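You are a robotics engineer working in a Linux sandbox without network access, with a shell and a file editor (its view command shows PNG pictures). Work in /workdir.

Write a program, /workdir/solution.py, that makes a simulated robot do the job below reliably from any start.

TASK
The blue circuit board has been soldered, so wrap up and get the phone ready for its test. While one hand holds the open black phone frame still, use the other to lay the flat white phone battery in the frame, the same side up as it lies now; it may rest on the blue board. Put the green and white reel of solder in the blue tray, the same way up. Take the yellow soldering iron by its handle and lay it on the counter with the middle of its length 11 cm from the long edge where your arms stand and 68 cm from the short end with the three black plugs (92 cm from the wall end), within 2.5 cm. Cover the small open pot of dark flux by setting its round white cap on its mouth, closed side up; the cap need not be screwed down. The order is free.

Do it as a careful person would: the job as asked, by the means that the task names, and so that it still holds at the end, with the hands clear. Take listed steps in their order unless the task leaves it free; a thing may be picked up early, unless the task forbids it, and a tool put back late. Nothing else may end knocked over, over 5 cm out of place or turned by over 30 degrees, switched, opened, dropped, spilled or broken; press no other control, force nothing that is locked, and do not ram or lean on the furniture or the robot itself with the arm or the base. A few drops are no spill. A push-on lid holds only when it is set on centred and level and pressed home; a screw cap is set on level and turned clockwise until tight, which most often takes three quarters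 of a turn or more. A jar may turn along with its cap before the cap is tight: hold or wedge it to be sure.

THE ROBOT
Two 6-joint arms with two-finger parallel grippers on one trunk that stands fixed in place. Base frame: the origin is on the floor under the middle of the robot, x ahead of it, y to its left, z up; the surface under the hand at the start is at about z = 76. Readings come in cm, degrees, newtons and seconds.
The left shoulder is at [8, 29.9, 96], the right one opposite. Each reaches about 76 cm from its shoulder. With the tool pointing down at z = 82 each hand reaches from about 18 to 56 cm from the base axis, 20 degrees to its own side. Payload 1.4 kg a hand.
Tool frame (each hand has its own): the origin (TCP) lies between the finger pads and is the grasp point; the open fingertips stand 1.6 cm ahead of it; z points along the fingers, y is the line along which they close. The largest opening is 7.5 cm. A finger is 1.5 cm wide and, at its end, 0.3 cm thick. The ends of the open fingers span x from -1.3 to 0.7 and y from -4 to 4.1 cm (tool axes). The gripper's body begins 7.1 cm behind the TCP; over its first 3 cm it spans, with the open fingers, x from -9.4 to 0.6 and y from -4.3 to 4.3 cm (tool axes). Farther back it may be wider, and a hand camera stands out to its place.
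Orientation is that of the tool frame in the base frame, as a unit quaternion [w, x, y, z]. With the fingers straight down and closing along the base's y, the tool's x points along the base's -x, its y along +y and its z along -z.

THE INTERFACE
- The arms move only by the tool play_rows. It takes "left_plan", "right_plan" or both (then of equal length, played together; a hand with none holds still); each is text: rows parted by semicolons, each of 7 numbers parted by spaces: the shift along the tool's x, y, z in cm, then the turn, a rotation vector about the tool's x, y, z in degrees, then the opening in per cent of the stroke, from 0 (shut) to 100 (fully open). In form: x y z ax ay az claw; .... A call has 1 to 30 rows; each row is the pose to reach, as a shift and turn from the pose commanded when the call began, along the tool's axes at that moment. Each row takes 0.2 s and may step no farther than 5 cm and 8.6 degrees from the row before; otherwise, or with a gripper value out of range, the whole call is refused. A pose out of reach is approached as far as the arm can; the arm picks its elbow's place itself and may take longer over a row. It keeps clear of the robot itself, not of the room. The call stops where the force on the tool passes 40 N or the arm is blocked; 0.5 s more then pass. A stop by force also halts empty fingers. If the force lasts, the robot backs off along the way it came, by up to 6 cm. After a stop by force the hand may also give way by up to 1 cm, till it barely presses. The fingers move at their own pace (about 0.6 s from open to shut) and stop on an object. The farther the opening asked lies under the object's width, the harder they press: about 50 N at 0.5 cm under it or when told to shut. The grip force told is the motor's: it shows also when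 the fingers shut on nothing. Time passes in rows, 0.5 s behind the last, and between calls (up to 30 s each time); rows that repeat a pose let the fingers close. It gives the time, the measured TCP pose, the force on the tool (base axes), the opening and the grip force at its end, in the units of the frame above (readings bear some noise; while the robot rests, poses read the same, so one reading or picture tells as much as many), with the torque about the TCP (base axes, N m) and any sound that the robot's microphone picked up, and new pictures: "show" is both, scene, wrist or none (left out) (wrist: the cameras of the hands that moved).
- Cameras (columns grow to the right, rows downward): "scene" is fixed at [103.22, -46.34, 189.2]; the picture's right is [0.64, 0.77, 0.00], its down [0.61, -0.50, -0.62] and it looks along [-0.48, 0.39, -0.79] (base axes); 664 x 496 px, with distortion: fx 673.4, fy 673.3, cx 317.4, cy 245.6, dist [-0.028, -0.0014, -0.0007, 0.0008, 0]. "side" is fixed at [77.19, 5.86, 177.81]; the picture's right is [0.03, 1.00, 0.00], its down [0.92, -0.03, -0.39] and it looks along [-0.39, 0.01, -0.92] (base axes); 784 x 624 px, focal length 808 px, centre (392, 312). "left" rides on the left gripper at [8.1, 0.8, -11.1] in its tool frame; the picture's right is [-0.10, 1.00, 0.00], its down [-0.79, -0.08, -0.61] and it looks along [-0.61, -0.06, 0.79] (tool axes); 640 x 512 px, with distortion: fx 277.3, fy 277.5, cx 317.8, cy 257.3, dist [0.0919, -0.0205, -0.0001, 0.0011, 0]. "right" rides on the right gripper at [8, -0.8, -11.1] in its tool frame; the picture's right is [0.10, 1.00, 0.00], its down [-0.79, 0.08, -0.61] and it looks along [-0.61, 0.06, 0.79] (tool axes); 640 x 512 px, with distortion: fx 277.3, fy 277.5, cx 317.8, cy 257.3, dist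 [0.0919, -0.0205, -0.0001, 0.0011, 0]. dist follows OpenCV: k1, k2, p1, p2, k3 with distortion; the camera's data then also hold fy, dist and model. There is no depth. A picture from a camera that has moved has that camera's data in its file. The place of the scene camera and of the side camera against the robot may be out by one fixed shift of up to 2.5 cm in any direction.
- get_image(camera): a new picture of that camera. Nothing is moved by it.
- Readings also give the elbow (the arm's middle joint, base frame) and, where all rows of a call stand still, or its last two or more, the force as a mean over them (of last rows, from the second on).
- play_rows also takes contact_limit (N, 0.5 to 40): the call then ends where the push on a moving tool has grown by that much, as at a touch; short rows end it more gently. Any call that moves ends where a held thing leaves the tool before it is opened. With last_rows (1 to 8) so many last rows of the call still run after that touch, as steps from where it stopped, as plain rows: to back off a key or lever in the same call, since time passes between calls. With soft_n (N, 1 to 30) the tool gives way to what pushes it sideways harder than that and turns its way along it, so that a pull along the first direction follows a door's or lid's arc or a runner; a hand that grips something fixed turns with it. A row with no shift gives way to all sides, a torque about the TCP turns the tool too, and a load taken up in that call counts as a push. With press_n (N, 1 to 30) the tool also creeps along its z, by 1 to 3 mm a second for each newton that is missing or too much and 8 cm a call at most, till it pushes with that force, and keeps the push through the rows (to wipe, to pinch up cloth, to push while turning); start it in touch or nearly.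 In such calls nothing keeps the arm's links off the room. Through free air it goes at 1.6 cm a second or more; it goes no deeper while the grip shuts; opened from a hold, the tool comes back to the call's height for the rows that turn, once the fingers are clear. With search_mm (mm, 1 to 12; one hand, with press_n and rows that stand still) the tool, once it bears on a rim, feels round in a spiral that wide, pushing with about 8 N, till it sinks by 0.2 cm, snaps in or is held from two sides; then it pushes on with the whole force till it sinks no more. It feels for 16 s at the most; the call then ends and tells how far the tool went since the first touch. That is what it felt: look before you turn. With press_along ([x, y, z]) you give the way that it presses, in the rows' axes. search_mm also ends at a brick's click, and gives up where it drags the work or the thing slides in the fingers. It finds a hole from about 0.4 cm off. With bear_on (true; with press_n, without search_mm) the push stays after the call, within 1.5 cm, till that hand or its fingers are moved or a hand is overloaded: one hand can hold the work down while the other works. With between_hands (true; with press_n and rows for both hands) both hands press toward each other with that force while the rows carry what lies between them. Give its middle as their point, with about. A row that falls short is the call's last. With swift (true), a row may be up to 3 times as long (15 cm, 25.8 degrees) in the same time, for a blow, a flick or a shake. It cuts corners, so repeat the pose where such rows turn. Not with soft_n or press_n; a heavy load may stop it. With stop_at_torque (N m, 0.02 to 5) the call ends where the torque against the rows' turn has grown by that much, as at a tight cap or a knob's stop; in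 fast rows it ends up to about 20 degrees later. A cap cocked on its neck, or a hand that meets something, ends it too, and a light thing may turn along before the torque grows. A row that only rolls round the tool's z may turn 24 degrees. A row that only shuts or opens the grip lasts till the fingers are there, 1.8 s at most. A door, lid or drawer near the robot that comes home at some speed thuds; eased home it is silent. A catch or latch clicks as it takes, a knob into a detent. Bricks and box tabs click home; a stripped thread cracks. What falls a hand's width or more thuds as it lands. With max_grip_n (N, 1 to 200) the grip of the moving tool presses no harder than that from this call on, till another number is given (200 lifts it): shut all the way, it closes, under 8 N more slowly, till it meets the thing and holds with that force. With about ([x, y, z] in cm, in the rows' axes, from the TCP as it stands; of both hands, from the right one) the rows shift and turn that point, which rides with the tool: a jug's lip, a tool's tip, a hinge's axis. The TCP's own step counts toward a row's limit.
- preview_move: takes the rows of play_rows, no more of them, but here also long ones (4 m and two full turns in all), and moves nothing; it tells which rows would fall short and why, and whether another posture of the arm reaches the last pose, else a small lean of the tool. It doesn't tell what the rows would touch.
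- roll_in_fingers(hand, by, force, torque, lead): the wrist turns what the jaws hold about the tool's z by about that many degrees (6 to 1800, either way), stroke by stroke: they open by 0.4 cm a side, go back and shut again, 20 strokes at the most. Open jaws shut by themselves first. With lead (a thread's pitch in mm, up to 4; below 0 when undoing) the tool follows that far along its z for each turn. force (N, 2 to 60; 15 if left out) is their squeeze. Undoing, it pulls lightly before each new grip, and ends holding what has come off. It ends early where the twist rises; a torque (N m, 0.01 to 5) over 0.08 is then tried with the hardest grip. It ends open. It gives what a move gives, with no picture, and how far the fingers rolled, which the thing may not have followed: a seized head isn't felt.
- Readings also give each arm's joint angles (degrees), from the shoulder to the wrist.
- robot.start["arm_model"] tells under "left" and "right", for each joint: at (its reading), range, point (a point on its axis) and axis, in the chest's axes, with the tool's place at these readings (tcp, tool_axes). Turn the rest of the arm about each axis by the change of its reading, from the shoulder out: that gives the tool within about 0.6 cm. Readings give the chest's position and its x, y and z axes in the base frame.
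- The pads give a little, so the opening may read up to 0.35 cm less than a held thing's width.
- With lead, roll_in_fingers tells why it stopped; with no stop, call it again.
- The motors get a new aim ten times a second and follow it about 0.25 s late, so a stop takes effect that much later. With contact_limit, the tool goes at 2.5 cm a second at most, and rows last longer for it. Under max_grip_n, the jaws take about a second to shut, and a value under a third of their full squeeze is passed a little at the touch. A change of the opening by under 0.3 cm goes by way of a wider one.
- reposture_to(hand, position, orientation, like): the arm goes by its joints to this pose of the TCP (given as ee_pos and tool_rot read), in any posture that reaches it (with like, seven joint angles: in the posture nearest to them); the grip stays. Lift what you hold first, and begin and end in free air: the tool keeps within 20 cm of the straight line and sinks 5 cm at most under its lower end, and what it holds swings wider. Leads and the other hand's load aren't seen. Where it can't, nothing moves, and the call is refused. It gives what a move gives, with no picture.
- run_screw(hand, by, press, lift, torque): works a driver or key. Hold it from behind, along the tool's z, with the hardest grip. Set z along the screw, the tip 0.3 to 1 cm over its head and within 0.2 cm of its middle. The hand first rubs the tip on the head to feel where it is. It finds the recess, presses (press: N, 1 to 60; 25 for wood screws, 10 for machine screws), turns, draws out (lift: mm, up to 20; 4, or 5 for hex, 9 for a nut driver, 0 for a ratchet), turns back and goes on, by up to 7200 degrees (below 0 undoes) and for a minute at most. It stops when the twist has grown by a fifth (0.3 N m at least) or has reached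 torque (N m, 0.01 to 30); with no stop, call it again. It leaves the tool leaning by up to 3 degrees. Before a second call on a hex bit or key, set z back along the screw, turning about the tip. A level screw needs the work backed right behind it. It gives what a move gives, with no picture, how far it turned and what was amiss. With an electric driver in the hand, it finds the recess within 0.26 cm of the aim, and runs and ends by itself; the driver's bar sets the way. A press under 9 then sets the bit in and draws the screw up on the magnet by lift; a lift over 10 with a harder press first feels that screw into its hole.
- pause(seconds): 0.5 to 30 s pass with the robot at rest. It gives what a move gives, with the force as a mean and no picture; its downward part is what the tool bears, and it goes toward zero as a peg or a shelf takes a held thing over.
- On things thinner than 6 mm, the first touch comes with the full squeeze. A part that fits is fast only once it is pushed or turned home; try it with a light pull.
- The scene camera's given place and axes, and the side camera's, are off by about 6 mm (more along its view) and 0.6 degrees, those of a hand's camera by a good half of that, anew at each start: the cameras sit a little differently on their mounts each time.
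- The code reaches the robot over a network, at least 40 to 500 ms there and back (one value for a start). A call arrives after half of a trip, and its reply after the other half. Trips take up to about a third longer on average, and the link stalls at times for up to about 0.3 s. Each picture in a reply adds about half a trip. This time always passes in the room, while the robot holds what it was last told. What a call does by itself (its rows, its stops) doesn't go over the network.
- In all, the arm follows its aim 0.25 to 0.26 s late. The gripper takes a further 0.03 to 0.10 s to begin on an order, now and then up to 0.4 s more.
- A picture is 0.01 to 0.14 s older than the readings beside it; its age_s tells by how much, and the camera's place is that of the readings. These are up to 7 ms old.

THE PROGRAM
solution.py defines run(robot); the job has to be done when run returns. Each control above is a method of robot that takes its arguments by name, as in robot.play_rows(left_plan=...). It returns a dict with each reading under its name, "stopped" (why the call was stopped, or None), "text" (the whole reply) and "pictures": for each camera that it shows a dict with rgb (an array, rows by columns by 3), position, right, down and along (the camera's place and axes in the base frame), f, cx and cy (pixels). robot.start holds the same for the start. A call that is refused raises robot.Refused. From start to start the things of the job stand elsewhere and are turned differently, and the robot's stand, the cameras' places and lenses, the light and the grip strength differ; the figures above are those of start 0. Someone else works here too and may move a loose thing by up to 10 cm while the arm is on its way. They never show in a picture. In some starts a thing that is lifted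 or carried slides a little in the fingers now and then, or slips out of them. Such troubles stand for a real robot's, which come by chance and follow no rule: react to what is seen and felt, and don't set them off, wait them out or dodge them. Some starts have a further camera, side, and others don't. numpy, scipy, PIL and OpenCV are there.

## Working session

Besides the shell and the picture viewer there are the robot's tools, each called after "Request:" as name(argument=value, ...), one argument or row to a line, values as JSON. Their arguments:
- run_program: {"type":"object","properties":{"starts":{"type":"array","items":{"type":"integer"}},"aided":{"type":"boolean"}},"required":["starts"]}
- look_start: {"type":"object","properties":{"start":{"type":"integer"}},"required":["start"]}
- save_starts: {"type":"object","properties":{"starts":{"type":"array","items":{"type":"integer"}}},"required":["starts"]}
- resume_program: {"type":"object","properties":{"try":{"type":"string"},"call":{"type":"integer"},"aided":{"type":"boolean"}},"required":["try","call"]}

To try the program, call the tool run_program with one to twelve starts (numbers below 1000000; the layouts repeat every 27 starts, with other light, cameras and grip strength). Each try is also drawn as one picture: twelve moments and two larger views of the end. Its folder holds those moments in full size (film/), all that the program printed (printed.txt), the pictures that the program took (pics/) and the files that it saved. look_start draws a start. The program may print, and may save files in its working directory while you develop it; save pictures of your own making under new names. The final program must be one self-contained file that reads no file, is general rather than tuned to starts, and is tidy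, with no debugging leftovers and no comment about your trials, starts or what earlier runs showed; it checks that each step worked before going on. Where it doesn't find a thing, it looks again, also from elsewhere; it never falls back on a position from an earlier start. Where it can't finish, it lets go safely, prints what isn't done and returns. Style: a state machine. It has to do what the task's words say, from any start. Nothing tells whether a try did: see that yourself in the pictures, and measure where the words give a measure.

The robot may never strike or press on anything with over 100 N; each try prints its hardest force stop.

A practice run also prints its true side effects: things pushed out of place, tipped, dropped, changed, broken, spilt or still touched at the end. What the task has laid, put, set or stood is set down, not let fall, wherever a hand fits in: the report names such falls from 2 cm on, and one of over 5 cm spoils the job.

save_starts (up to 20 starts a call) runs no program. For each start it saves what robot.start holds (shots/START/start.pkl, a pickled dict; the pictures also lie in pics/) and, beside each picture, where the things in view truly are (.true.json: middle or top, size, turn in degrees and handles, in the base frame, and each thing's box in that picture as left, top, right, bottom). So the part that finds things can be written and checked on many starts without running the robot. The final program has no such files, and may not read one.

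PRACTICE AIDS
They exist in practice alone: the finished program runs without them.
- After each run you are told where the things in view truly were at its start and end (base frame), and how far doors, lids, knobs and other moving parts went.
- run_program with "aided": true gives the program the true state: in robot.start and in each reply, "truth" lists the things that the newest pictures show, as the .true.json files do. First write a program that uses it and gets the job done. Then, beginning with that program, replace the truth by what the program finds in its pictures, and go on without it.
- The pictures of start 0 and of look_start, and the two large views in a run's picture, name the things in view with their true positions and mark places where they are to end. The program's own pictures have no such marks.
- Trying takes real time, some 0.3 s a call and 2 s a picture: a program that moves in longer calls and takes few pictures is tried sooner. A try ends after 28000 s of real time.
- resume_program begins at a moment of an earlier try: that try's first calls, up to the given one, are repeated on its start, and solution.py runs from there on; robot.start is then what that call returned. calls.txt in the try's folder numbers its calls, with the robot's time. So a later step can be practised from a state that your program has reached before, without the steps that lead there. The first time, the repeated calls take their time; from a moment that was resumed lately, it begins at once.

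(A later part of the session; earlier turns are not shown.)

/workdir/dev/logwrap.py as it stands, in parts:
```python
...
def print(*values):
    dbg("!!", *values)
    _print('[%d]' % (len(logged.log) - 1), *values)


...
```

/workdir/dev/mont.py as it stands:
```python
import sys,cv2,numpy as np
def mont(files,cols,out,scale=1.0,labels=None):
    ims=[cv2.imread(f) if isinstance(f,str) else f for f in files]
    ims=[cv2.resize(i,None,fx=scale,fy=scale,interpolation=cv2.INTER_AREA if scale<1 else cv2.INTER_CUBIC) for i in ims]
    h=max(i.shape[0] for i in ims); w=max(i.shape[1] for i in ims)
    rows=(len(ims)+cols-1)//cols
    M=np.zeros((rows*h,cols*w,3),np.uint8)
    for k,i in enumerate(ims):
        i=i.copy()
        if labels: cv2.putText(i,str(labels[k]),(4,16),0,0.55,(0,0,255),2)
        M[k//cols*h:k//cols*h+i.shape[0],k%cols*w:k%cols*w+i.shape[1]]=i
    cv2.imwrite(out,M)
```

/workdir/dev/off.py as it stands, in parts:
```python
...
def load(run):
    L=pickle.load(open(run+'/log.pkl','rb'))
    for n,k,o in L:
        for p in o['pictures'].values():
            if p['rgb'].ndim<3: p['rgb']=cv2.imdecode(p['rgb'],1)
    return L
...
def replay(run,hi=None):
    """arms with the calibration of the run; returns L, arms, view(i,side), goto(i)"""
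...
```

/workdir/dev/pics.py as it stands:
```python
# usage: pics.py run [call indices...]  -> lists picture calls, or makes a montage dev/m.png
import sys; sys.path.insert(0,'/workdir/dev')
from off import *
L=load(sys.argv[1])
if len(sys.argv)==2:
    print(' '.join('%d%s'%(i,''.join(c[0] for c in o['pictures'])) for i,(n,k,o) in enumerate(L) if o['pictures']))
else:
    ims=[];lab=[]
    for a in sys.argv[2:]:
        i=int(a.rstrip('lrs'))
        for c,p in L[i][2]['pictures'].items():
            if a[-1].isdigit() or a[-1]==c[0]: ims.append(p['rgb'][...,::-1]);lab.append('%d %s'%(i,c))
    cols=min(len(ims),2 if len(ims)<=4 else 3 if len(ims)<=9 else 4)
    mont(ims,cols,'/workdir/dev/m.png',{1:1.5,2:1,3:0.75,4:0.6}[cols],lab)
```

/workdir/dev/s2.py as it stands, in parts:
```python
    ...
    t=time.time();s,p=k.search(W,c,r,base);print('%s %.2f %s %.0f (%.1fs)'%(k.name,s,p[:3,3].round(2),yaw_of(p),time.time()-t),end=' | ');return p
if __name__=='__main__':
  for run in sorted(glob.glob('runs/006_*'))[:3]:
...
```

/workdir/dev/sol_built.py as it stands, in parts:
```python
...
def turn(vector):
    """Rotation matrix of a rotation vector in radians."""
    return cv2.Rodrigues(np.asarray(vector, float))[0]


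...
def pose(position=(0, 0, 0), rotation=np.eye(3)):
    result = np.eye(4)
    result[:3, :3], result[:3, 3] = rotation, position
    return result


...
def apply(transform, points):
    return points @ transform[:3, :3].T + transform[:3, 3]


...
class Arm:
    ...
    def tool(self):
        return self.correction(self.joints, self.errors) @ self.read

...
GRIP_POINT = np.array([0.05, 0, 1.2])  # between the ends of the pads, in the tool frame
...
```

Request:
run_program(
  starts=[0,1,3,5,7,8,10,14],
  aided=true,
)

```text
start 0: the program ran to its end; ended at 413 s after 276 calls; force stops 0; side effects: none; picture: runs/011_start0/film.png
truly, at the start (base frame, cm): phone frame middle [49.5, 18.5, 76.3], turned -92.0 degrees; white phone battery middle [45.3, 33.0, 76.3], turned 71.0 degrees; solder reel middle [52.3, -28.6, 77.5], turned 61.0 degrees; blue parts tray top [45.5, -12.0, 76.3], turned -90.0 degrees; yellow soldering iron middle [58.3, 10.1, 77.1], turned 121.0 degrees; repair counter top [54.0, 23.0, 76.0], turned -90.0 degrees; white flux pot cap middle [44.8, 44.0, 76.5], turned -90.0 degrees; small flux pot middle [55.6, 32.9, 78.3], turned -78.0 degrees; blue parts tray middle [45.5, -12.0, 76.8], turned -90.0 degrees; warmer key middle [63.7, -30.2, 81.6], slid to -0.0 (shut 0.0, open 0.2); steel pry rod middle [60.8, -20.5, 76.3], turned -108.0 degrees; metal shield plate middle [55.2, -7.5, 76.5], turned -128.0 degrees; screen warmer middle [66.2, -39.5, 79.3], turned -90.0 degrees; white wall charger middle [62.0, -12.7, 77.1], turned -105.0 degrees; glass screen guard middle [56.7, -7.0, 76.1], turned -151.0 degrees; black back cover middle [57.4, -7.1, 76.3], turned -128.0 degrees
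truly, at the end (base frame, cm): phone frame middle [49.1, 18.6, 76.3], turned -89.0 degrees; white phone battery middle [49.2, 19.6, 76.7], turned -89.0 degrees; solder reel middle [47.0, -12.4, 77.9], turned 61.0 degrees; blue parts tray top [45.5, -12.0, 76.3], turned -90.0 degrees; yellow soldering iron middle [51.0, 0.9, 77.1], turned -172.0 degrees; repair counter top [54.0, 23.0, 76.0], turned -90.0 degrees; white flux pot cap middle [55.9, 32.9, 80.7], turned -91.0 degrees; small flux pot middle [55.9, 32.9, 78.3], turned -78.0 degrees; yellow cord middle [47.5, 39.7, 76.7]; burnt flux crumb middle [53.2, 33.2, 76.1], turned -90.0 degrees; green precision screwdriver middle [53.0, 43.2, 76.6], turned -25.0 degrees; blue circuit board middle [49.9, 20.0, 76.4], turned -91.0 degrees; tiny port board middle [54.5, 21.4, 76.1], turned -91.0 degrees; black speaker module middle [58.5, 26.8, 76.2], turned -77.0 degrees; cream cord middle [51.6, 52.5, 77.4]; long black lead middle [55.5, 47.5, 76.8]
truly, parts that move: warmer key slides from 0 (shut) to 2 (open) mm: -0 at the start, -0 to -0 on the way, -0 at the end

start 1: the program ran to its end; ended at 502 s after 348 calls; force stops 0; side effects: none; picture: runs/011_start1/film.png
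truly, at the start (base frame, cm): phone frame middle [44.5, 13.5, 76.3], turned -92.0 degrees; white phone battery middle [41.9, 27.9, 76.3], turned -134.0 degrees; solder reel middle [44.5, -34.3, 77.5], turned -101.0 degrees; blue parts tray top [40.5, -17.0, 76.3], turned -90.0 degrees; yellow soldering iron middle [53.3, 5.1, 77.1], turned 121.0 degrees; repair counter top [49.0, 18.0, 76.0], turned -90.0 degrees; white flux pot cap middle [39.8, 39.0, 76.5], turned -90.0 degrees; small flux pot middle [53.7, 31.0, 78.3], turned -82.0 degrees; yellow cord middle [41.9, 34.0, 76.7]; blue circuit board middle [45.1, 14.9, 76.4], turned -94.0 degrees; blue parts tray middle [40.5, -17.0, 76.8], turned -90.0 degrees; tiny port board middle [49.3, 16.3, 76.1], turned -90.0 degrees; green precision screwdriver middle [48.0, 38.2, 76.6], turned -25.0 degrees; black speaker module middle [53.5, 21.8, 76.2], turned -77.0 degrees; metal shield plate middle [50.2, -12.5, 76.5], turned -128.0 degrees; green charging board middle [55.2, 23.7, 76.1], turned -58.0 degrees
truly, at the end (base frame, cm): phone frame middle [44.5, 13.3, 76.3], turned -92.0 degrees; white phone battery middle [44.2, 14.5, 76.7], turned 88.0 degrees; solder reel middle [39.6, -16.5, 77.9], turned -108.0 degrees; blue parts tray top [40.5, -17.0, 76.3], turned -90.0 degrees; yellow soldering iron middle [45.7, -3.3, 77.1], turned -172.0 degrees; repair counter top [49.0, 18.0, 76.0], turned -90.0 degrees; white flux pot cap middle [54.0, 31.1, 80.9], turned -94.0 degrees; small flux pot middle [53.8, 31.0, 78.3], turned -82.0 degrees; yellow cord middle [42.5, 34.8, 76.7]; green precision screwdriver middle [48.0, 38.2, 76.6], turned -25.0 degrees; burnt flux crumb middle [48.2, 28.2, 76.1], turned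 -90.0 degrees; cream cord middle [46.6, 47.5, 77.4]; long black lead middle [50.5, 42.5, 76.8]; grey adapter middle [51.8, 46.6, 78.8], turned -106.0 degrees; thin black wire middle [52.8, 38.2, 76.2]; blue parts tray middle [40.5, -17.0, 76.8], turned -90.0 degrees
truly, parts that move: warmer key slides from 0 (shut) to 2 (open) mm: -0 at the start, -0 to -0 on the way, -0 at the end
[76] approach: the reel is no longer where it was
[348] Not done: cover the flux pot with its cap

start 3: the program ran to its end; ended at 568 s after 339 calls; force stops 0; side effects: none; picture: runs/011_start3/film.png
truly, at the start (base frame, cm): phone frame middle [54.5, 13.5, 76.3], turned -92.0 degrees; white phone battery middle [52.2, 26.9, 76.3], turned -153.0 degrees; solder reel middle [50.0, -31.0, 77.5], turned -39.0 degrees; blue parts tray top [50.5, -17.0, 76.3], turned -90.0 degrees; yellow soldering iron middle [63.3, 5.1, 77.1], turned 121.0 degrees; repair counter top [59.0, 18.0, 76.0], turned -90.0 degrees; white flux pot cap middle [49.8, 39.0, 76.5], turned -90.0 degrees; small flux pot middle [61.3, 30.6, 78.3], turned -13.0 degrees; blue parts tray middle [50.5, -17.0, 76.8], turned -90.0 degrees; blue circuit board middle [55.1, 14.9, 76.4], turned -94.0 degrees; yellow cord middle [51.9, 34.0, 76.7]; tiny port board middle [59.3, 16.3, 76.1], turned -90.0 degrees; metal shield plate middle [60.2, -12.5, 76.5], turned -128.0 degrees; black speaker module middle [63.5, 21.8, 76.2], turned -77.0 degrees; green precision screwdriver middle [58.0, 38.2, 76.6], turned -25.0 degrees; glass screen guard middle [61.7, -12.0, 76.1], turned -151.0 degrees
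truly, at the end (base frame, cm): phone frame middle [54.5, 13.2, 76.3], turned -92.0 degrees; white phone battery middle [54.5, 14.8, 76.7], turned 88.0 degrees; solder reel middle [49.3, -17.1, 77.9], turned -72.0 degrees; blue parts tray top [50.5, -17.0, 76.3], turned -90.0 degrees; yellow soldering iron middle [56.2, -5.0, 77.1], turned -168.0 degrees; repair counter top [59.0, 18.0, 76.0], turned -90.0 degrees; white flux pot cap middle [61.7, 30.6, 81.0], turned -71.0 degrees; small flux pot middle [61.4, 30.6, 78.3], turned -13.0 degrees; yellow cord middle [52.5, 34.7, 76.7]; green precision screwdriver middle [58.0, 38.2, 76.6], turned -25.0 degrees; burnt flux crumb middle [58.2, 28.2, 76.1], turned -90.0 degrees; blue parts tray middle [50.5, -17.0, 76.8], turned -90.0 degrees; cream cord middle [56.6, 47.5, 77.4]; black usb plug middle [50.9, 54.2, 76.3], turned 116.0 degrees; long black lead middle [60.5, 42.5, 76.8]; blue circuit board middle [55.0, 14.7, 76.4], turned -94.0 degrees
truly, parts that move: warmer key slides from 0 (shut) to 2 (open) mm: -0 at the start, -0 to -0 on the way, -0 at the end
[339] Not done: cover the flux pot with its cap

start 5: the program ran to its end; ended at 517 s after 361 calls; force stops 0; side effects: none; picture: runs/011_start5/film.png
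truly, at the start (base frame, cm): phone frame middle [49.5, 18.5, 76.3], turned -92.0 degrees; white phone battery middle [45.3, 33.1, 76.3], turned 168.0 degrees; solder reel middle [51.7, -26.3, 77.5], turned -91.0 degrees; blue parts tray top [45.5, -12.0, 76.3], turned -90.0 degrees; yellow soldering iron middle [58.3, 10.1, 77.1], turned 121.0 degrees; repair counter top [54.0, 23.0, 76.0], turned -90.0 degrees; white flux pot cap middle [44.8, 44.0, 76.5], turned -90.0 degrees; small flux pot middle [50.6, 35.4, 78.3], turned -8.0 degrees; yellow cord middle [46.9, 39.0, 76.7]; blue parts tray middle [45.5, -12.0, 76.8], turned -90.0 degrees; blue circuit board middle [50.1, 19.9, 76.4], turned -94.0 degrees; tiny port board middle [54.3, 21.3, 76.1], turned -90.0 degrees; green precision screwdriver middle [53.0, 43.2, 76.6], turned -25.0 degrees; black speaker module middle [58.5, 26.8, 76.2], turned -77.0 degrees; metal shield plate middle [55.2, -7.5, 76.5], turned -128.0 degrees; green charging board middle [60.2, 28.7, 76.1], turned -58.0 degrees
truly, at the end (base frame, cm): phone frame middle [49.4, 18.2, 76.3], turned -92.0 degrees; white phone battery middle [49.3, 19.7, 76.7], turned 88.0 degrees; solder reel middle [44.7, -12.0, 77.9], turned -84.0 degrees; blue parts tray top [45.5, -12.0, 76.3], turned -90.0 degrees; yellow soldering iron middle [51.4, 1.1, 77.1], turned -171.0 degrees; repair counter top [54.0, 23.0, 76.0], turned -90.0 degrees; white flux pot cap middle [50.9, 35.5, 80.9], turned -90.0 degrees; small flux pot middle [50.7, 35.4, 78.3], turned -7.0 degrees; yellow cord middle [47.5, 39.7, 76.7]; burnt flux crumb middle [53.2, 33.2, 76.1], turned -90.0 degrees; green precision screwdriver middle [53.0, 43.2, 76.6], turned -25.0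 degrees; blue circuit board middle [49.9, 19.7, 76.4], turned -94.0 degrees; tiny port board middle [54.4, 21.3, 76.1], turned -91.0 degrees; black speaker module middle [58.5, 26.8, 76.2], turned -77.0 degrees; long black lead middle [55.5, 47.5, 76.8]; cream cord middle [51.6, 52.5, 77.4]
truly, parts that move: warmer key slides from 0 (shut) to 2 (open) mm: -0 at the start, -0 to -0 on the way, -0 at the end
[77] approach: the reel is no longer where it was
[361] Not done: cover the flux pot with its cap

start 7: the program ran to its end; ended at 426 s after 259 calls; force stops 0; side effects: none; picture: runs/011_start7/film.png
truly, at the start (base frame, cm): phone frame middle [49.5, 18.4, 76.3], turned -92.0 degrees; white phone battery middle [47.4, 27.9, 76.6], turned 169.0 degrees; solder reel middle [49.1, -25.1, 77.5], turned 83.0 degrees; blue parts tray top [45.5, -12.0, 76.3], turned -90.0 degrees; yellow soldering iron middle [58.3, 10.1, 77.1], turned 121.0 degrees; repair counter top [54.0, 23.0, 76.0], turned -90.0 degrees; white flux pot cap middle [44.8, 44.0, 76.5], turned -90.0 degrees; small flux pot middle [55.1, 37.0, 78.3], turned 73.0 degrees; blue parts tray middle [45.5, -12.0, 76.8], turned -90.0 degrees; blue circuit board middle [50.1, 19.9, 76.4], turned -94.0 degrees; yellow cord middle [46.9, 39.0, 76.7]; tiny port board middle [54.3, 21.3, 76.1], turned -90.0 degrees; black speaker module middle [58.5, 26.8, 76.2], turned -77.0 degrees; metal shield plate middle [55.2, -7.5, 76.5], turned -128.0 degrees; green precision screwdriver middle [53.0, 43.2, 76.6], turned -25.0 degrees; green charging board middle [60.2, 28.7, 76.1], turned -58.0 degrees
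truly, at the end (base frame, cm): phone frame middle [49.9, 19.1, 76.3], turned -93.0 degrees; white phone battery middle [48.8, 28.2, 76.7], turned 105.0 degrees; solder reel middle [47.1, -11.9, 77.9], turned 83.0 degrees; blue parts tray top [45.5, -12.0, 76.3], turned -90.0 degrees; yellow soldering iron middle [51.2, 1.0, 77.1], turned -171.0 degrees; repair counter top [54.0, 23.0, 76.0], turned -90.0 degrees; white flux pot cap middle [55.4, 37.0, 80.7], turned -90.0 degrees; small flux pot middle [55.4, 37.0, 78.3], turned 73.0 degrees; yellow cord middle [47.5, 39.8, 76.7]; green precision screwdriver middle [53.0, 43.2, 76.6], turned -25.0 degrees; blue circuit board middle [50.5, 20.3, 76.4], turned -95.0 degrees; tiny port board middle [54.9, 21.3, 76.1], turned -92.0 degrees; blue parts tray middle [45.5, -12.0, 76.8], turned -90.0 degrees; cream cord middle [51.6, 52.5, 77.4]; long black lead middle [55.5, 47.5, 76.8]; warmer key middle [63.7, -30.2, 81.6], slid to -0.0 (shut 0.0, open 0.2)
truly, parts that move: warmer key slides from 0 (shut) to 2 (open) mm: -0 at the start, -0 to -0 on the way, -0 at the end
[144] hold: a move was stopped: stopped in row 13 (left hand): the held thing left the tool; the commanded pose is now the measured one
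[161] approach: the battery is no longer where it was
[178] approach: the battery is no longer where it was
[259] Not done: lay the battery in the phone frame while the other hand holds it

start 8: the program ran to its end; ended at 392 s after 296 calls; force stops 0; side effects: none; picture: runs/011_start8/film.png
truly, at the start (base frame, cm): phone frame middle [54.5, 18.5, 76.3], turned -92.0 degrees; white phone battery middle [49.9, 31.1, 76.5], turned 7.0 degrees; solder reel middle [56.8, -39.0, 77.5], turned 167.0 degrees; blue parts tray top [50.5, -12.0, 76.3], turned -90.0 degrees; yellow soldering iron middle [63.3, 10.1, 77.1], turned 121.0 degrees; repair counter top [59.0, 23.0, 76.0], turned -90.0 degrees; white flux pot cap middle [49.8, 44.0, 76.5], turned -90.0 degrees; small flux pot middle [61.0, 35.2, 78.3], turned 84.0 degrees; blue parts tray middle [50.5, -12.0, 76.8], turned -90.0 degrees; yellow cord middle [51.9, 39.0, 76.7]; blue circuit board middle [55.1, 19.9, 76.4], turned -94.0 degrees; tiny port board middle [59.3, 21.3, 76.1], turned -90.0 degrees; green precision screwdriver middle [58.0, 43.2, 76.6], turned -25.0 degrees; metal shield plate middle [60.2, -7.5, 76.5], turned -128.0 degrees; black speaker module middle [63.5, 26.8, 76.2], turned -77.0 degrees; glass screen guard middle [61.7, -7.0, 76.1], turned -151.0 degrees
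truly, at the end (base frame, cm): phone frame middle [54.5, 18.4, 76.3], turned -91.0 degrees; white phone battery middle [54.6, 20.0, 76.7], turned -92.0 degrees; solder reel middle [51.0, -10.3, 77.9], turned 180.0 degrees; blue parts tray top [50.5, -12.0, 76.3], turned -90.0 degrees; yellow soldering iron middle [56.1, 0.3, 77.1], turned -170.0 degrees; repair counter top [59.0, 23.0, 76.0], turned -90.0 degrees; white flux pot cap middle [60.7, 35.2, 80.7], turned -71.0 degrees; small flux pot middle [60.7, 35.2, 78.3], turned 82.0 degrees; yellow cord middle [52.5, 39.7, 76.7]; burnt flux crumb middle [58.2, 33.2, 76.1], turned -90.0 degrees; green precision screwdriver middle [58.0, 43.2, 76.6], turned -25.0 degrees; blue circuit board middle [55.1, 19.9, 76.4], turned -94.0 degrees; tiny port board middle [59.4, 21.4, 76.1], turned -90.0 degrees; cream cord middle [56.6, 52.5, 77.4]; blue parts tray middle [50.5, -12.0, 76.8], turned -90.0 degrees; long black lead middle [60.5, 47.5, 76.8]
truly, parts that move: warmer key slides from 0 (shut) to 2 (open) mm: -0 at the start, -0 to -0 on the way, -0 at the end
[80] approach: the reel is no longer where it was

start 10: the program ran to its end; ended at 420 s after 281 calls; force stops 0; side effects: none; picture: runs/011_start10/film.png
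truly, at the start (base frame, cm): phone frame middle [54.5, 13.5, 76.3], turned -92.0 degrees; white phone battery middle [50.2, 27.2, 76.5], turned 53.0 degrees; solder reel middle [58.3, -43.2, 77.5], turned -157.0 degrees; blue parts tray top [50.5, -17.0, 76.3], turned -90.0 degrees; yellow soldering iron middle [63.3, 5.1, 77.1], turned 121.0 degrees; repair counter top [59.0, 18.0, 76.0], turned -90.0 degrees; white flux pot cap middle [49.8, 39.0, 76.5], turned -90.0 degrees; small flux pot middle [63.6, 28.8, 78.3], turned 115.0 degrees; blue parts tray middle [50.5, -17.0, 76.8], turned -90.0 degrees; blue circuit board middle [55.1, 14.9, 76.4], turned -94.0 degrees; yellow cord middle [51.9, 34.0, 76.7]; tiny port board middle [59.3, 16.4, 76.1], turned -90.0 degrees; metal shield plate middle [60.2, -12.5, 76.5], turned -128.0 degrees; black speaker module middle [63.5, 21.8, 76.2], turned -77.0 degrees; green precision screwdriver middle [58.0, 38.2, 76.6], turned -25.0 degrees; glass screen guard middle [61.7, -12.0, 76.1], turned -151.0 degrees
truly, at the end (base frame, cm): phone frame middle [54.4, 13.3, 76.3], turned -92.0 degrees; white phone battery middle [54.3, 14.6, 76.7], turned -92.0 degrees; solder reel middle [50.7, -15.6, 77.9], turned -156.0 degrees; blue parts tray top [50.5, -17.0, 76.3], turned -90.0 degrees; yellow soldering iron middle [55.6, -4.0, 77.1], turned -169.0 degrees; repair counter top [59.0, 18.0, 76.0], turned -90.0 degrees; white flux pot cap middle [63.9, 28.8, 80.7], turned -74.0 degrees; small flux pot middle [63.9, 28.8, 78.3], turned 114.0 degrees; yellow cord middle [52.4, 34.8, 76.7]; green precision screwdriver middle [58.0, 38.2, 76.6], turned -25.0 degrees; blue parts tray middle [50.5, -17.0, 76.8], turned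 -90.0 degrees; burnt flux crumb middle [58.2, 28.2, 76.1], turned -90.0 degrees; cream cord middle [56.6, 47.5, 77.4]; black usb plug middle [50.9, 54.2, 76.3], turned 116.0 degrees; long black lead middle [60.5, 42.5, 76.8]; grey adapter middle [61.8, 46.6, 78.8], turned -106.0 degrees
truly, parts that move: warmer key slides from 0 (shut) to 2 (open) mm: -0 at the start, -0 to -0 on the way, -0 at the end; top steel drawer slides from 0 (shut) to 465 (open) mm: 0 at the start, 0 to 0 on the way, 0 at the end

start 14: the program ran to its end; ended at 359 s after 260 calls; force stops 0; side effects: none; picture: runs/011_start14/film.png
truly, at the start (base frame, cm): phone frame middle [54.5, 13.5, 76.3], turned -92.0 degrees; white phone battery middle [51.5, 27.8, 76.3], turned 100.0 degrees; solder reel middle [60.0, -42.7, 77.5], turned -84.0 degrees; blue parts tray top [53.2, -24.7, 76.3], turned -175.0 degrees; yellow soldering iron middle [63.3, 5.1, 77.1], turned 121.0 degrees; repair counter top [59.0, 18.0, 76.0], turned -90.0 degrees; white flux pot cap middle [49.8, 39.0, 76.5], turned -90.0 degrees; small flux pot middle [62.2, 31.5, 78.3], turned -24.0 degrees; blue circuit board middle [55.1, 14.9, 76.4], turned -94.0 degrees; yellow cord middle [51.9, 34.0, 76.7]; tiny port board middle [59.3, 16.3, 76.1], turned -90.0 degrees; blue parts tray middle [53.2, -24.7, 76.8], turned -175.0 degrees; black speaker module middle [63.5, 21.8, 76.2], turned -77.0 degrees; metal shield plate middle [60.2, -12.5, 76.5], turned -128.0 degrees; green precision screwdriver middle [58.0, 38.2, 76.6], turned -25.0 degrees; glass screen guard middle [61.7, -12.0, 76.1], turned -151.0 degrees
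truly, at the end (base frame, cm): phone frame middle [55.0, 13.2, 76.3], turned -87.0 degrees; white phone battery middle [55.0, 14.6, 76.7], turned 92.0 degrees; solder reel middle [52.8, -24.8, 77.9], turned -84.0 degrees; blue parts tray top [53.2, -24.7, 76.3], turned -175.0 degrees; yellow soldering iron middle [56.4, -3.8, 77.1], turned -172.0 degrees; repair counter top [59.0, 18.0, 76.0], turned -90.0 degrees; white flux pot cap middle [61.5, 31.5, 80.7], turned -71.0 degrees; small flux pot middle [61.5, 31.5, 78.3], turned -25.0 degrees; yellow cord middle [52.8, 34.2, 76.7]; blue parts tray middle [53.2, -24.7, 76.8], turned -175.0 degrees; green precision screwdriver middle [58.0, 38.2, 76.6], turned -25.0 degrees; burnt flux crumb middle [58.2, 28.2, 76.1], turned -90.0 degrees; cream cord middle [56.6, 47.5, 77.4]; black usb plug middle [50.9, 54.2, 76.3], turned 116.0 degrees; long black lead middle [60.5, 42.5, 76.8]; grey adapter middle [61.8, 46.6, 78.8], turned -106.0 degrees
truly, parts that move: warmer key slides from 0 (shut) to 2 (open) mm: -0 at the start, -0 to -0 on the way, -0 at the end; top steel drawer slides from 0 (shut) to 465 (open) mm: 0 at the start, 0 to 0 on the way, 0 at the end
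```

```bash
cd /workdir; ls runs/011_start1; grep -v "lower\|rise\|errors" runs/011_start1/trace.txt | sed -n '1,200p' | awk '/locate reel/&&!a{a=1;p=1} /locate battery/{p=0} /locate cap/&&!b{b=1;p=1} p' | cut -c1-150 | head -80
```

```text
calls.txt
film
film.png
log.pkl
pics
printed.txt
solution.py
trace.txt
[65] locate reel
[69]    find tray 0.78 [ 40.08 -16.9   76.  ] -0.73
[73]    find reel 0.59 [ 44.93 -34.97  76.13] -0.00
[73] approach reel
[73]    plan 0.18 heading -0.00 -0.00 lean 28.00 roll [0. 0.] width 5.40 offset -0.00 goal [ 40.08 -16.9   76.4 ] -0.00
[76]    confirm reel 0.01 [-7.22 -8.45] 0
[76] !! approach: the reel is no longer where it was
[76] recover reel
[78] choose reel
[79] locate reel
[83]    find tray 0.76 [ 40.02 -17.14  76.  ] 179.29
[87]    find reel 0.48 [ 40.21 -42.55  76.2 ] -0.00
[91]    find reel 0.42 [ 40.27 -42.63  76.06] -0.00
[91] approach reel
[91]    plan 0.20 heading -0.00 -0.00 lean 28.00 roll [0. 0.] width 5.40 offset -0.00 goal [ 40.02 -17.14  76.4 ] -0.00
[94]    confirm reel 0.27 [0.2 0.1] 0
[94] grasp reel
[102]    height -0.11
[104]    gap 5.09
[104] lift reel
[108] carry reel
[110]    tray 0.98
[110] set_down reel
[122]    height -0.07
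[126] locate reel
[130]    find tray 0.72 [ 40.07 -16.97  76.  ] -0.73
[130]    find reel 0.37 [ 40.11 -16.99  76.32] 0.00
[130] choose reel
[212] locate cap
[216]    find cap 0.09 [48.5 25.2 80.3] -0.00
[216]    find pot 0.73 [53.54 30.8  76.04] 0.00
[220]    find cap 0.08 [55.13 30.58 80.23] 0.00
[220]    find cap 0.86 [39.6  38.82 75.93] 0.00
[220] approach cap
[220]    plan 1.15 heading -20.00 -20.00 lean 28.00 roll [0. 0.] width 3.45 offset -0.00 goal [53.54 30.8  80.24] 0.00
[223]    confirm cap 0.15 [0.19 0.02] 0
[223] grasp cap
[235]    height 0.13
[237]    gap 3.38
[237] lift cap
[241] carry cap
[243]    confirm pot 0.53 [ 0.1  -0.14] 0
[243] set_down cap
[254]    height 0.37
[260] locate cap
[264]    find cap 0.32 [54.16 31.08 80.38] -0.00
[264]    find pot 0.15 [61.41 27.01 75.99] 0.00
[264] survey cap
[282]    find cap 0.18 [54.5  35.4  75.78] -0.00
[282]    find pot 0.07 [61.86 29.25 76.  ] 0.00
[282] choose cap
[283] locate cap
[287]    find cap 0.26 [53.86 30.96 80.27] 0.00
[287]    find pot 0.15 [61.24 26.95 76.02] 0.00
[287] survey cap
[308]    find cap 0.18 [54.44 35.88 75.88] -0.00
[308]    find pot 0.09 [62.18 28.89 75.94] 0.00
[308] choose cap
[309] locate cap
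[313]    find cap 0.26 [53.84 30.95 80.27] 0.00
[313]    find pot 0.16 [61.23 26.95 76.  ] 0.00
[313] survey cap
[331]    find cap 0.18 [54.52 35.88 75.84] -0.00
[331]    find pot 0.08 [56.05 36.21 76.03] -0.00
[331] choose cap
[331] review cap
[331] choose cap
[332] locate iron
[336]    find iron 0.88 [44.63 -3.84 76.  ] -173.53
[336] choose iron
[337] locate reel
[341]    find tray 0.71 [ 40.12 -16.8   76.  ] 179.29
[341]    find reel 0.41 [ 40.08 -17.02  76.44] 0.00
[341] choose reel
```

```bash
cd /workdir; cat > dev/ev.py <<'EOF'
# events from the truth: things that jump while no hand holds them, and slides in the hand
import sys; sys.path.insert(0,'/workdir/dev')
import pickle,numpy as np,re
from sol_built import turn,pose,apply
np.set_printoptions(precision=2,suppress=True,linewidth=220)
N={'blue parts tray':'tray','solder reel':'reel','yellow soldering iron':'iron','phone frame':'frame','white phone battery':'battery','white flux pot cap':'cap','small flux pot':'pot'}
def rd(o,s):
    w,*v=o[s+'_tool_rot'];a=2*np.arctan2(np.linalg.norm(v),w);return pose(o[s+'_ee_pos'],turn(np.array(v)*a/np.linalg.norm(v)))
for run in sys.argv[1:]:
    L=pickle.load(open(run+'/log.pkl','rb'));print(run);last={}
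    st={}
    for l in open(run+'/trace.txt'):
        m=re.match(r'\[(\d+)\] ([a-z_]+) ?(\w*)$',l)
        if m: st[int(m[1])]=m[2]
    state=''
    for i,(n,k,o) in enumerate(L):
        for t in o.get('truth') or []:
            if t['name'] in N and 'centre' in t:
                nm=N[t['name']];s='right' if nm=='reel' else 'left';c=np.array(t['centre']);loc=apply(np.linalg.inv(rd(o,s)),c)
                held=np.linalg.norm(loc)<4.5 and o[s+'_grasp_force']>3 and o[s+'_finger_gap']>0.5
                if nm in last:
                    j,c0,loc0,h0,t0=last[nm]
                    if held and h0:
                        if np.linalg.norm(loc-loc0)>0.3 and i-j<3: print('  ',i,state,nm,'slid',loc-loc0,'tilt',t0.get('tilt'),t.get('tilt'),'gap',o[s+'_finger_gap'])
                    elif np.linalg.norm(c-c0)>0.75 or abs(t.get('tilt',0)-t0.get('tilt',0))>8: print('  ',j,i,state,nm,'held' if h0 else '','moved',c0,c,'yaw',t0['yaw'],t['yaw'],'tilt',t0.get('tilt'),t.get('tilt'),'hand at',np.linalg.norm(apply(np.linalg.inv(rd(L[i-1][2],s)),c0)).round(0),np.linalg.norm(apply(np.linalg.inv(rd(o,s)),c0)).round(0))
                last[nm]=(i,c,loc,held,t)
        state=st.get(i,state)
EOF
python3 -c "import sys; sys.path.insert(0,'dev'); import off"; python3 dev/ev.py runs/011_* | cut -c1-170 | head -70
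```

```text
runs/011_start0
   42 carry iron slid [ 0.1  -0.06 -0.37] tilt 2 1 gap 2.15
   150 hold battery slid [0.53 0.03 0.25] tilt 0 1 gap 4.44
   171 set_down frame slid [ 0.05 -0.59 -0.22] tilt 0 0 gap 4.44
   174 set_down frame slid [-0.17  0.38 -0.1 ] tilt 0 0 gap 4.44
   176 set_down frame slid [-0.15  0.02 -0.26] tilt 0 0 gap 4.44
   177 set_down frame slid [-0.1  -0.29 -0.22] tilt 0 0 gap 4.44
   178 set_down frame slid [-0.17 -0.07 -0.27] tilt 0 0 gap 4.44
   236 carry cap slid [-0.2  -0.27 -0.02] tilt 1 1 gap 3.39
   242 set_down pot slid [-0.08  0.03 -0.29] tilt 0 0 gap 3.35
runs/011_start1
   43 carry iron slid [-0.53  0.44  0.3 ] tilt 2 3 gap 2.09
   74 75 approach reel  moved [ 44.5 -34.3  77.5] [ 42.2 -37.9  77.5] yaw -101.0 -107.0 tilt 0 0 hand at 9.0 6.0
   75 76 approach reel  moved [ 42.2 -37.9  77.5] [ 39.9 -41.8  77.5] yaw -107.0 -105.0 tilt 0 0 hand at 8.0 7.0
   109 carry reel slid [ 0.01 -1.93 -0.15] tilt 0 1 gap 5.09
   162 hold battery slid [ 0.11 -0.34 -0.13] tilt 0 1 gap 4.44
   180 carry battery slid [ 0.41 -0.    0.04] tilt 1 2 gap 4.43
   183 set_down frame slid [-0.3  -0.45 -0.63] tilt 0 0 gap 4.43
   184 set_down frame slid [-0.44  0.94 -0.37] tilt 0 0 gap 4.43
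   186 set_down frame slid [-0.18  0.02 -0.35] tilt 0 0 gap 4.43
   187 set_down frame slid [-0.01 -0.47 -0.15] tilt 0 0 gap 4.43
   249 set_down pot slid [-0.07  0.02 -0.29] tilt 0 0 gap 3.38
   254 255 set_down cap held moved [54.  31.  81.2] [54.  31.1 80.9] yaw -94.0 -94.0 tilt 1 13 hand at 1.0 1.0
runs/011_start10
   46 carry iron slid [-0.12  0.29  0.11] tilt 4 13 gap 2.1
   60 61 set_down iron held moved [55.7 -4.2 77.2] [55.6 -4.  77.1] yaw -167.0 -169.0 tilt 10 1 hand at 1.0 1.0
   178 set_down frame slid [-0.32  0.3  -1.06] tilt 0 0 gap 4.43
   180 set_down frame slid [-0.39  0.34 -0.56] tilt 0 0 gap 4.43
   182 set_down frame slid [ 0.03 -0.37 -0.06] tilt 0 0 gap 4.43
   187 set_down frame slid [0.09 0.28 0.08] tilt 0 0 gap 4.43
   255 set_down pot slid [-0.61 -0.02  0.31] tilt 1 9 gap 3.41
   255 256 set_down cap held moved [63.  28.8 81.2] [63.9 28.8 80.7] yaw -70.0 -74.0 tilt 5 0 hand at 1.0 1.0
   255 256 set_down pot held moved [63.3 28.8 78.5] [63.9 28.8 78.3] yaw 114.0 114.0 tilt 9 0 hand at 4.0 4.0
runs/011_start14
   34 lift iron slid [ 0.22 -0.34 -0.12] tilt 2 1 gap 2.05
   35 carry iron slid [-0.45  1.62  0.8 ] tilt 1 3 gap 2.05
   36 carry iron slid [-0.57 -0.27 -0.25] tilt 3 2 gap 2.05
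   45 46 set_down iron held moved [56.4 -4.  77.9] [56.4 -3.8 77.1] yaw -171.0 -172.0 tilt 2 1 hand at 3.0 3.0
   163 set_down frame slid [-0.2   0.15 -0.31] tilt 0 0 gap 4.43
   165 set_down frame slid [-0.19  0.02 -0.48] tilt 0 0 gap 4.43
   167 set_down frame slid [ 0.18 -0.31 -0.05] tilt 0 0 gap 4.43
   220 carry cap slid [ 0.21  0.37 -0.1 ] tilt 0 2 gap 3.38
   228 set_down pot slid [-0.15 -0.06 -0.28] tilt 0 0 gap 3.38
runs/011_start3
   58 59 set_down iron held moved [56.2 -4.9 77.2] [56.2 -5.  77.1] yaw -167.0 -168.0 tilt 11 1 hand at 1.0 1.0
   90 91 grasp reel  moved [ 49.8 -30.6  77.5] [ 48.9 -30.4  77.5] yaw -50.0 -71.0 tilt 0 0 hand at 1.0 1.0
   153 hold battery slid [ 0.02 -0.15  0.28] tilt 0 1 gap 4.44
   176 set_down frame slid [-0.29  0.13 -0.75] tilt 0 0 gap 4.44
   178 set_down frame slid [-0.36  0.08 -0.51] tilt 0 0 gap 4.44
   180 set_down frame slid [-0.01 -0.43 -0.05] tilt 0 0 gap 4.44
   244 set_down pot slid [-0.07  0.03 -0.35] tilt 0 0 gap 3.4
   249 250 set_down cap held moved [61.7 30.6 81.2] [61.7 30.6 81. ] yaw -70.0 -71.0 tilt 1 11 hand at 1.0 1.0
runs/011_start5
   41 carry iron slid [-0.59  0.8   0.15] tilt 2 1 gap 2.1
   75 76 approach reel  moved [ 51.7 -26.3  77.5] [ 48.1 -30.6  77.5] yaw -91.0 -82.0 tilt 0 0 hand at 7.0 6.0
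   76 77 approach reel  moved [ 48.1 -30.6  77.5] [ 45.6 -33.2  77.5] yaw -82.0 -85.0 tilt 0 0 hand at 8.0 8.0
   167 hold battery slid [-0.37  0.09 -0.31] tilt 0 2 gap 4.43
   194 set_down frame slid [-0.32 -0.11 -0.5 ] tilt 0 0 gap 4.43
   196 set_down frame slid [-0.22 -0.04 -0.27] tilt 0 0 gap 4.43
   197 set_down frame slid [-0.21  0.36 -0.37] tilt 0 0 gap 4.43
   198 set_down frame slid [-0.11 -0.43 -0.08] tilt 0 0 gap 4.43
   199 set_down frame slid [-0.11  0.08 -0.3 ] tilt 0 0 gap 4.43
   256 lift cap slid [-0.02  0.31  0.08] tilt 1 0 gap 3.34
   257 carry cap slid [-0.28  0.22 -0.  ] tilt 0 1 gap 3.34
   270 271 set_down cap held moved [50.8 35.4 81.2] [50.9 35.5 80.9] yaw -90.0 -90.0 tilt 0 14 hand at 2.0 2.0
runs/011_start7
   143 144 hold battery held moved [47.2 27.8 79.2] [48.8 28.2 76.7] yaw 170.0 105.0 tilt 10 7 hand at 1.0 3.0
   231 set_down pot slid [-0.15  0.03 -0.28] tilt 0 0 gap 3.4
runs/011_start8
   43 carry iron slid [-0.12  0.19 -0.24] tilt 2 7 gap 2.04
```

```bash
cd /workdir; cat > dev/cp.py <<'EOF'
# cap: true offsets against the believed ones
import sys; sys.path.insert(0,'/workdir/dev')
from off import *
N={'blue parts tray':'tray','solder reel':'reel','yellow soldering iron':'iron','phone frame':'frame','white phone battery':'battery','white flux pot cap':'cap','small flux pot':'pot'}
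def tr(L,i,nm):
    for j in range(i,-1,-1):
        for t in L[j][2].get('truth') or []:
            if N.get(t['name'])==nm and 'centre' in t and t['size'][2]>0.3: return t
def calls(run,pat): return [int(m[1]) for l in open(run+'/trace.txt') for m in [re.match(r'\[(\d+)\] +'+pat,l)] if m]
def nums(run,pat):
    return [(int(m[1]),np.array(re.findall(r'-?\d+\.?\d*',m[2]),float)) for l in open(run+'/trace.txt') for m in [re.match(r'\[(\d+)\] +'+pat+'(.*)',l)] if m]
if __name__=='__main__':
  for run in sys.argv[1:]:
    L,arms,view,goto=replay(run);a=arms['left']
    g=calls(run,'grasp cap')[0];l=calls(run,'lift cap')[0];s=calls(run,'set_down cap')[0];e=[c for c in calls(run,'locate cap') if c>s][0]
    cap=[v for c,v in nums(run,'find cap') if c<=g][-1][1:4];pot=[v for c,v in nums(run,'find pot') if c<=g][-1][1:4]
    tc=np.array(tr(L,g,'cap')['centre']);tp=np.array(tr(L,g,'pot')['centre'])
    goto(l);h1=a.tool;tc1=np.array(tr(L,l,'cap')['centre'])
    print(run,'seen-true cap',(cap-tc)[:2],'pot',(pot-tp)[:2],'cap moved by grip',(tc1-tc)[:2],'hand-cap',apply(h1,GRIP_POINT)[:2]-cap[:2],'conf',nums(run,'confirm cap')[0][1][:3],nums(run,'confirm pot')[0][1][:3])
    ih=np.linalg.inv(h1)@np.r_[cap[:2],76.5,1];ih[1]=0
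    for i in range(s,e-4):
        goto(i);c,p=tr(L,i,'cap'),tr(L,i,'pot');b=(a.tool@ih)[:3]
        if c['centre'][2]<81.8 or i==s: print('   ',i,'believed',(b-np.r_[pot[:2],80.7]).round(2),'true',np.array(c['centre'])-np.r_[tp[:2],80.7],'pot',(np.array(p['centre'])-tp)[:2],'tilt',c['tilt'],p['tilt'],'gap',a.gap)
EOF
python3 dev/cp.py runs/011_start{1,3,10,14} | cut -c1-200
```

```text
runs/011_start1 seen-true cap [-0.2  -0.18] pot [-0.16 -0.2 ] cap moved by grip [0.1 0.2] hand-cap [0.26 0.15] conf [0.15 0.19 0.02] [ 0.53  0.1  -0.14]
    243 believed [0.21 0.16 4.24] true [0.1 0.3 4.1] pot [0. 0.] tilt 1 0 gap 3.38
    248 believed [-0.09 -0.05  0.77] true [-0.1  0.1  0.7] pot [0. 0.] tilt 1 0 gap 3.38
    249 believed [-0.02 -0.08  0.58] true [-0.1  0.1  0.5] pot [0. 0.] tilt 1 0 gap 3.38
    250 believed [ 0.13 -0.05  0.6 ] true [0.1 0.1 0.5] pot [0. 0.] tilt 0 0 gap 3.38
    251 believed [ 0.31 -0.04  0.53] true [0.2 0.1 0.5] pot [0.1 0. ] tilt 0 0 gap 3.38
    252 believed [ 0.33 -0.02  0.5 ] true [0.3 0.  0.5] pot [0.1 0. ] tilt 0 0 gap 3.38
    253 believed [ 0.39 -0.    0.49] true [0.3 0.  0.5] pot [0.1 0. ] tilt 1 1 gap 3.38
    254 believed [ 0.4  -0.04  0.57] true [0.3 0.  0.5] pot [0.1 0. ] tilt 1 1 gap 3.38
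    255 believed [0.11 0.   0.47] true [0.3 0.1 0.2] pot [0.1 0. ] tilt 13 0 gap 4.58
runs/011_start3 seen-true cap [0.55 0.56] pot [0.75 0.58] cap moved by grip [0.  0.1] hand-cap [0.18 0.03] conf [ 0.2   0.13 -0.  ] [ 0.46  0.02 -0.09]
    238 believed [0.25 0.09 4.24] true [0.3 0.1 4.1] pot [0. 0.] tilt 1 0 gap 3.4
    242 believed [-0.14  0.05  0.89] true [-0.1  0.1  0.8] pot [0. 0.] tilt 0 0 gap 3.4
    243 believed [-0.01  0.03  0.88] true [0.1 0.1 0.8] pot [0. 0.] tilt 0 0 gap 3.4
    244 believed [ 0.09 -0.01  0.54] true [0.2 0.  0.5] pot [0. 0.] tilt 0 0 gap 3.4
    245 believed [ 0.19 -0.    0.56] true [0.3 0.  0.5] pot [0. 0.] tilt 0 0 gap 3.4
    246 believed [ 0.22 -0.02  0.52] true [0.3 0.  0.5] pot [0. 0.] tilt 0 0 gap 3.4
    247 believed [ 0.28 -0.04  0.52] true [0.4 0.  0.5] pot [0.1 0. ] tilt 0 0 gap 3.4
    248 believed [ 0.3  -0.02  0.47] true [0.4 0.  0.4] pot [0.1 0. ] tilt 1 0 gap 3.4
    249 believed [ 0.26 -0.01  0.53] true [0.4 0.  0.5] pot [0.1 0. ] tilt 1 1 gap 3.4
runs/011_start10 seen-true cap [ 0.64 -0.53] pot [ 0.66 -0.61] cap moved by grip [0. 0.] hand-cap [ 0.09 -0.  ] conf [0.2  0.12 0.05] [ 0.54  0.06 -0.14]
    242 believed [0.36 0.12 4.79] true [0.4 0.3 4.6] pot [0. 0.] tilt 2 0 gap 3.41
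    247 believed [-0.14 -0.    0.94] true [-0.1  0.1  0.8] pot [0. 0.] tilt 0 0 gap 3.41
    248 believed [-0.05 -0.    0.87] true [0.  0.1 0.7] pot [0. 0.] tilt 0 0 gap 3.41
    249 believed [ 0.08 -0.02  0.67] true [0.1 0.1 0.5] pot [0. 0.] tilt 0 0 gap 3.41
    250 believed [ 0.32 -0.02  0.62] true [0.4 0.1 0.5] pot [0.1 0. ] tilt 1 0 gap 3.41
    251 believed [ 0.38 -0.07  0.58] true [0.4 0.1 0.4] pot [0.2 0. ] tilt 1 0 gap 3.41
    252 believed [ 0.42 -0.05  0.55] true [0.5 0.1 0.4] pot [0.2 0. ] tilt 2 0 gap 3.41
    253 believed [ 0.39 -0.02  0.5 ] true [0.5 0.1 0.4] pot [0.2 0. ] tilt 2 0 gap 3.41
    254 believed [ 0.38 -0.03  0.53] true [0.5 0.1 0.4] pot [0.2 0. ] tilt 2 1 gap 3.41
    255 believed [-0.7   0.02  0.61] true [-0.6  0.   0.5] pot [-0.3  0. ] tilt 5 9 gap 3.41
runs/011_start14 seen-true cap [-0.16  0.08] pot [-0.05  0.01] cap moved by grip [0.1 0.2] hand-cap [0.25 0.1 ] conf [ 0.28  0.15 -0.12] [ 0.53 -0.03 -0.12]
    221 believed [0.7  0.07 5.36] true [0.8 0.1 5. ] pot [0. 0.] tilt 2 0 gap 3.38
    226 believed [0.02 0.03 0.98] true [0.2 0.  0.7] pot [0. 0.] tilt 0 0 gap 3.38
    227 believed [-0.04 -0.01  0.59] true [0.1 0.  0.3] pot [0. 0.] tilt 1 0 gap 3.38
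    228 believed [0.33 0.05 0.37] true [0.4 0.  0. ] pot [0.4 0. ] tilt 0 0 gap 3.38
    229 believed [0.31 0.06 0.33] true [0.4 0.  0. ] pot [0.4 0. ] tilt 1 0 gap 3.38
    230 believed [0.34 0.03 0.33] true [0.4 0.  0. ] pot [0.4 0. ] tilt 1 0 gap 3.38
    231 believed [0.32 0.04 0.26] true [0.5 0.  0. ] pot [0.5 0. ] tilt 1 0 gap 3.38
    232 believed [ 0.32 -0.01  0.26] true [0.5 0.  0. ] pot [0.5 0. ] tilt 0 0 gap 3.38
    233 believed [ 0.31 -0.02  0.29] true [0.5 0.  0. ] pot [0.5 0. ] tilt 0 0 gap 3.38
    234 believed [-0.66  0.13  0.33] true [-0.5  0.   0.1] pot [-0.6  0. ] tilt 2 2 gap 3.38
```

```bash
cd /workdir; ls -l --time-style=full-iso runs/011_start*/log.pkl | cut -c44-63 | tr '\n' ' '; awk '/locate battery/{p=1} /locate cap/{p=0} p' runs/011_start7/trace.txt | grep -v rise | cut -c1-170 | head -52; python3 - <<'EOF'
import sys; sys.path.insert(0,'/workdir/dev')
from cp import *
L,arms,view,goto=replay('runs/011_start7')
for i in range(134,147):
    goto(i);t=tr(L,i,'battery');print(i,t['centre'],t['yaw'],t['tilt'],t['foot_top_z'],apply(arms['left'].tool,np.array([.6,0,1.6])),arms['left'].gap,L[i][2]['left_grasp_force'])
print(tr(L,0,'pot'),tr(L,0,'cap'))
EOF
python3 dev/pics.py runs/011_start7
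```

```text
2 14:28:18.480490193 2 14:29:37.720486635 2 14:27:45.104491692 2 14:26:58.140493801 2 14:30:37.984483928 2 14:30:30.056484284 2 14:27:49.064491514 2 14:27:49.260491505 [115] locate battery
[119]    find frame 0.30 [50.19 18.5  76.15] 88.69
[123]    find battery 0.32 [47.99 27.98 76.28] 170.91
[123] approach battery
[123]    plan 3.86 heading -9.09 -91.31 lean 32.00 roll [0. 0.] width 4.50 offset -0.70 goal [50.22 20.1  76.65] 88.69
[126]    confirm battery 0.29 [-0.05  0.09] 2.34
[126] grasp battery
[127]       lower [0.14 0.07 3.58] lag 0.00 ang 0.55
[128]       lower [-0.15  0.08  2.4 ] lag 0.00 ang 0.35
[129]       lower [0.13 0.02 1.71] lag 0.00 ang 0.80
[130]       lower [ 0.05 -0.04  1.19] lag 0.00 ang 0.50
[131]       lower [0.   0.02 0.84] lag 0.00 ang 0.24
[132]       lower [-0.29 -0.05  0.29] lag 0.00 ang 0.58
[133]       lower [-0.05  0.02  0.29] lag 0.30 ang 0.07
[134]       lower [0.18 0.01 0.27] lag 0.59 ang 0.57
[135]       lower [ 0.49 -0.02  0.27] lag 0.88 ang 1.26
[136]       lower [ 0.48 -0.05  0.26] lag 1.17 ang 1.14
[137]    height 0.26
[139]    gap 4.44
[139] lift battery
[143] hold battery
[144] !! hold: a move was stopped: stopped in row 13 (left hand): the held thing left the tool; the commanded pose is now the measured one
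[144] recover battery
[149] choose battery
[150] locate battery
[154]    find frame 0.30 [50.5  19.23 76.1 ] 87.55
[158]    find battery 0.41 [49.49 28.33 76.19] 105.87
[158] approach battery
[158]    plan 1.13 heading -74.13 -92.45 lean 28.00 roll [0. 0.] width 4.50 offset 0.70 goal [50.57 20.83 76.6 ] 87.55
[161]    confirm battery 0.38 [ 0.26 -1.02] 0.55
[161] !! approach: the battery is no longer where it was
[161] recover battery
[166] choose battery
[167] locate battery
[171]    find frame 0.29 [50.49 19.24 76.14] 87.58
[175]    find battery 0.36 [49.51 28.28 76.31] 106.36
[175] approach battery
[175]    plan 1.40 heading -73.64 -92.42 lean 28.00 roll [0. 0.] width 4.50 offset 0.70 goal [50.55 20.84 76.64] 87.58
[178]    confirm battery 0.41 [ 0.17 -0.82] 0.09
[178] !! approach: the battery is no longer where it was
[178] recover battery
[183] choose battery
[184] locate battery
[188]    find frame 0.30 [50.48 19.26 76.1 ] 87.60
[192]    find battery 0.43 [49.52 28.32 76.18] 106.12
[192] choose battery
134 [47.5, 28.0, 76.6] 171.0 8 [76.0, 77.2] [48.62 27.91 76.56] 6.3 0.0
135 [47.7, 28.0, 76.6] 173.0 8 [76.0, 77.2] [48.95 27.89 76.56] 6.3 0.2
136 [47.7, 28.0, 76.6] 173.0 8 [76.0, 77.2] [48.94 27.85 76.55] 6.3 0.1
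137 [47.5, 28.1, 76.6] 173.0 7 [76.0, 77.2] [48.74 27.79 76.56] 6.3 0.1
138 [47.2, 27.8, 76.7] 170.0 10 [76.0, 77.4] [48.58 27.81 76.57] 4.44 10.3
139 [47.2, 27.8, 76.7] 170.0 10 [76.0, 77.4] [48.58 27.81 76.58] 4.44 10.2
140 [46.7, 27.9, 76.8] 170.0 10 [76.1, 77.4] [48.05 27.76 76.62] 4.44 9.8
141 [46.3, 27.9, 76.9] 170.0 10 [76.2, 77.6] [47.7  27.99 76.74] 4.44 10.4
142 [47.2, 27.9, 77.4] 171.0 9 [76.7, 78.1] [48.58 27.81 77.34] 4.44 10.4
143 [47.2, 27.8, 79.2] 170.0 10 [78.5, 79.9] [48.6  27.81 79.15] 4.44 10.3
144 [48.8, 28.2, 76.7] 105.0 7 [76.0, 77.4] [50.16 28.85 80.02] 3.4 0.0
145 [48.8, 28.2, 76.7] 105.0 7 [76.0, 77.4] [50.15 28.9  79.85] 1.53 0.1
146 [48.8, 28.2, 76.7] 105.0 7 [76.0, 77.4] [50.01 28.83 79.8 ] 2.72 0.0
{'name': 'small flux pot', 'centre': [55.1, 37.0, 78.3], 'size': [3.1, 3.1, 4.7], 'yaw': 73.0, 'tilt': 0, 'foot_top_z': [76.0, 80.7]} {'name': 'white flux pot cap', 'centre': [44.8, 44.0, 76.5], 'size': [3.5, 3.4, 1.0], 'yaw': -90.0, 'tilt': 0, 'foot_top_z': [76.0, 76.9]}
0srls 4rl 6rl 8rl 10rl 12rl 14rl 16rl 18rl 21l 23l 26l 35l 42l 63l 65l 68r 70r 72r 74r 77r 88r 94r 112r 114r 117l 119l 121l 123l 126l 139l 152l 154l 156l 158l 161l 169l 171l 173l 175l 178l 186l 188l 190l 192l 195l 197l 199l 201l 204l 219l 225l 245l 247l 250l 252l 255r 257r
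```

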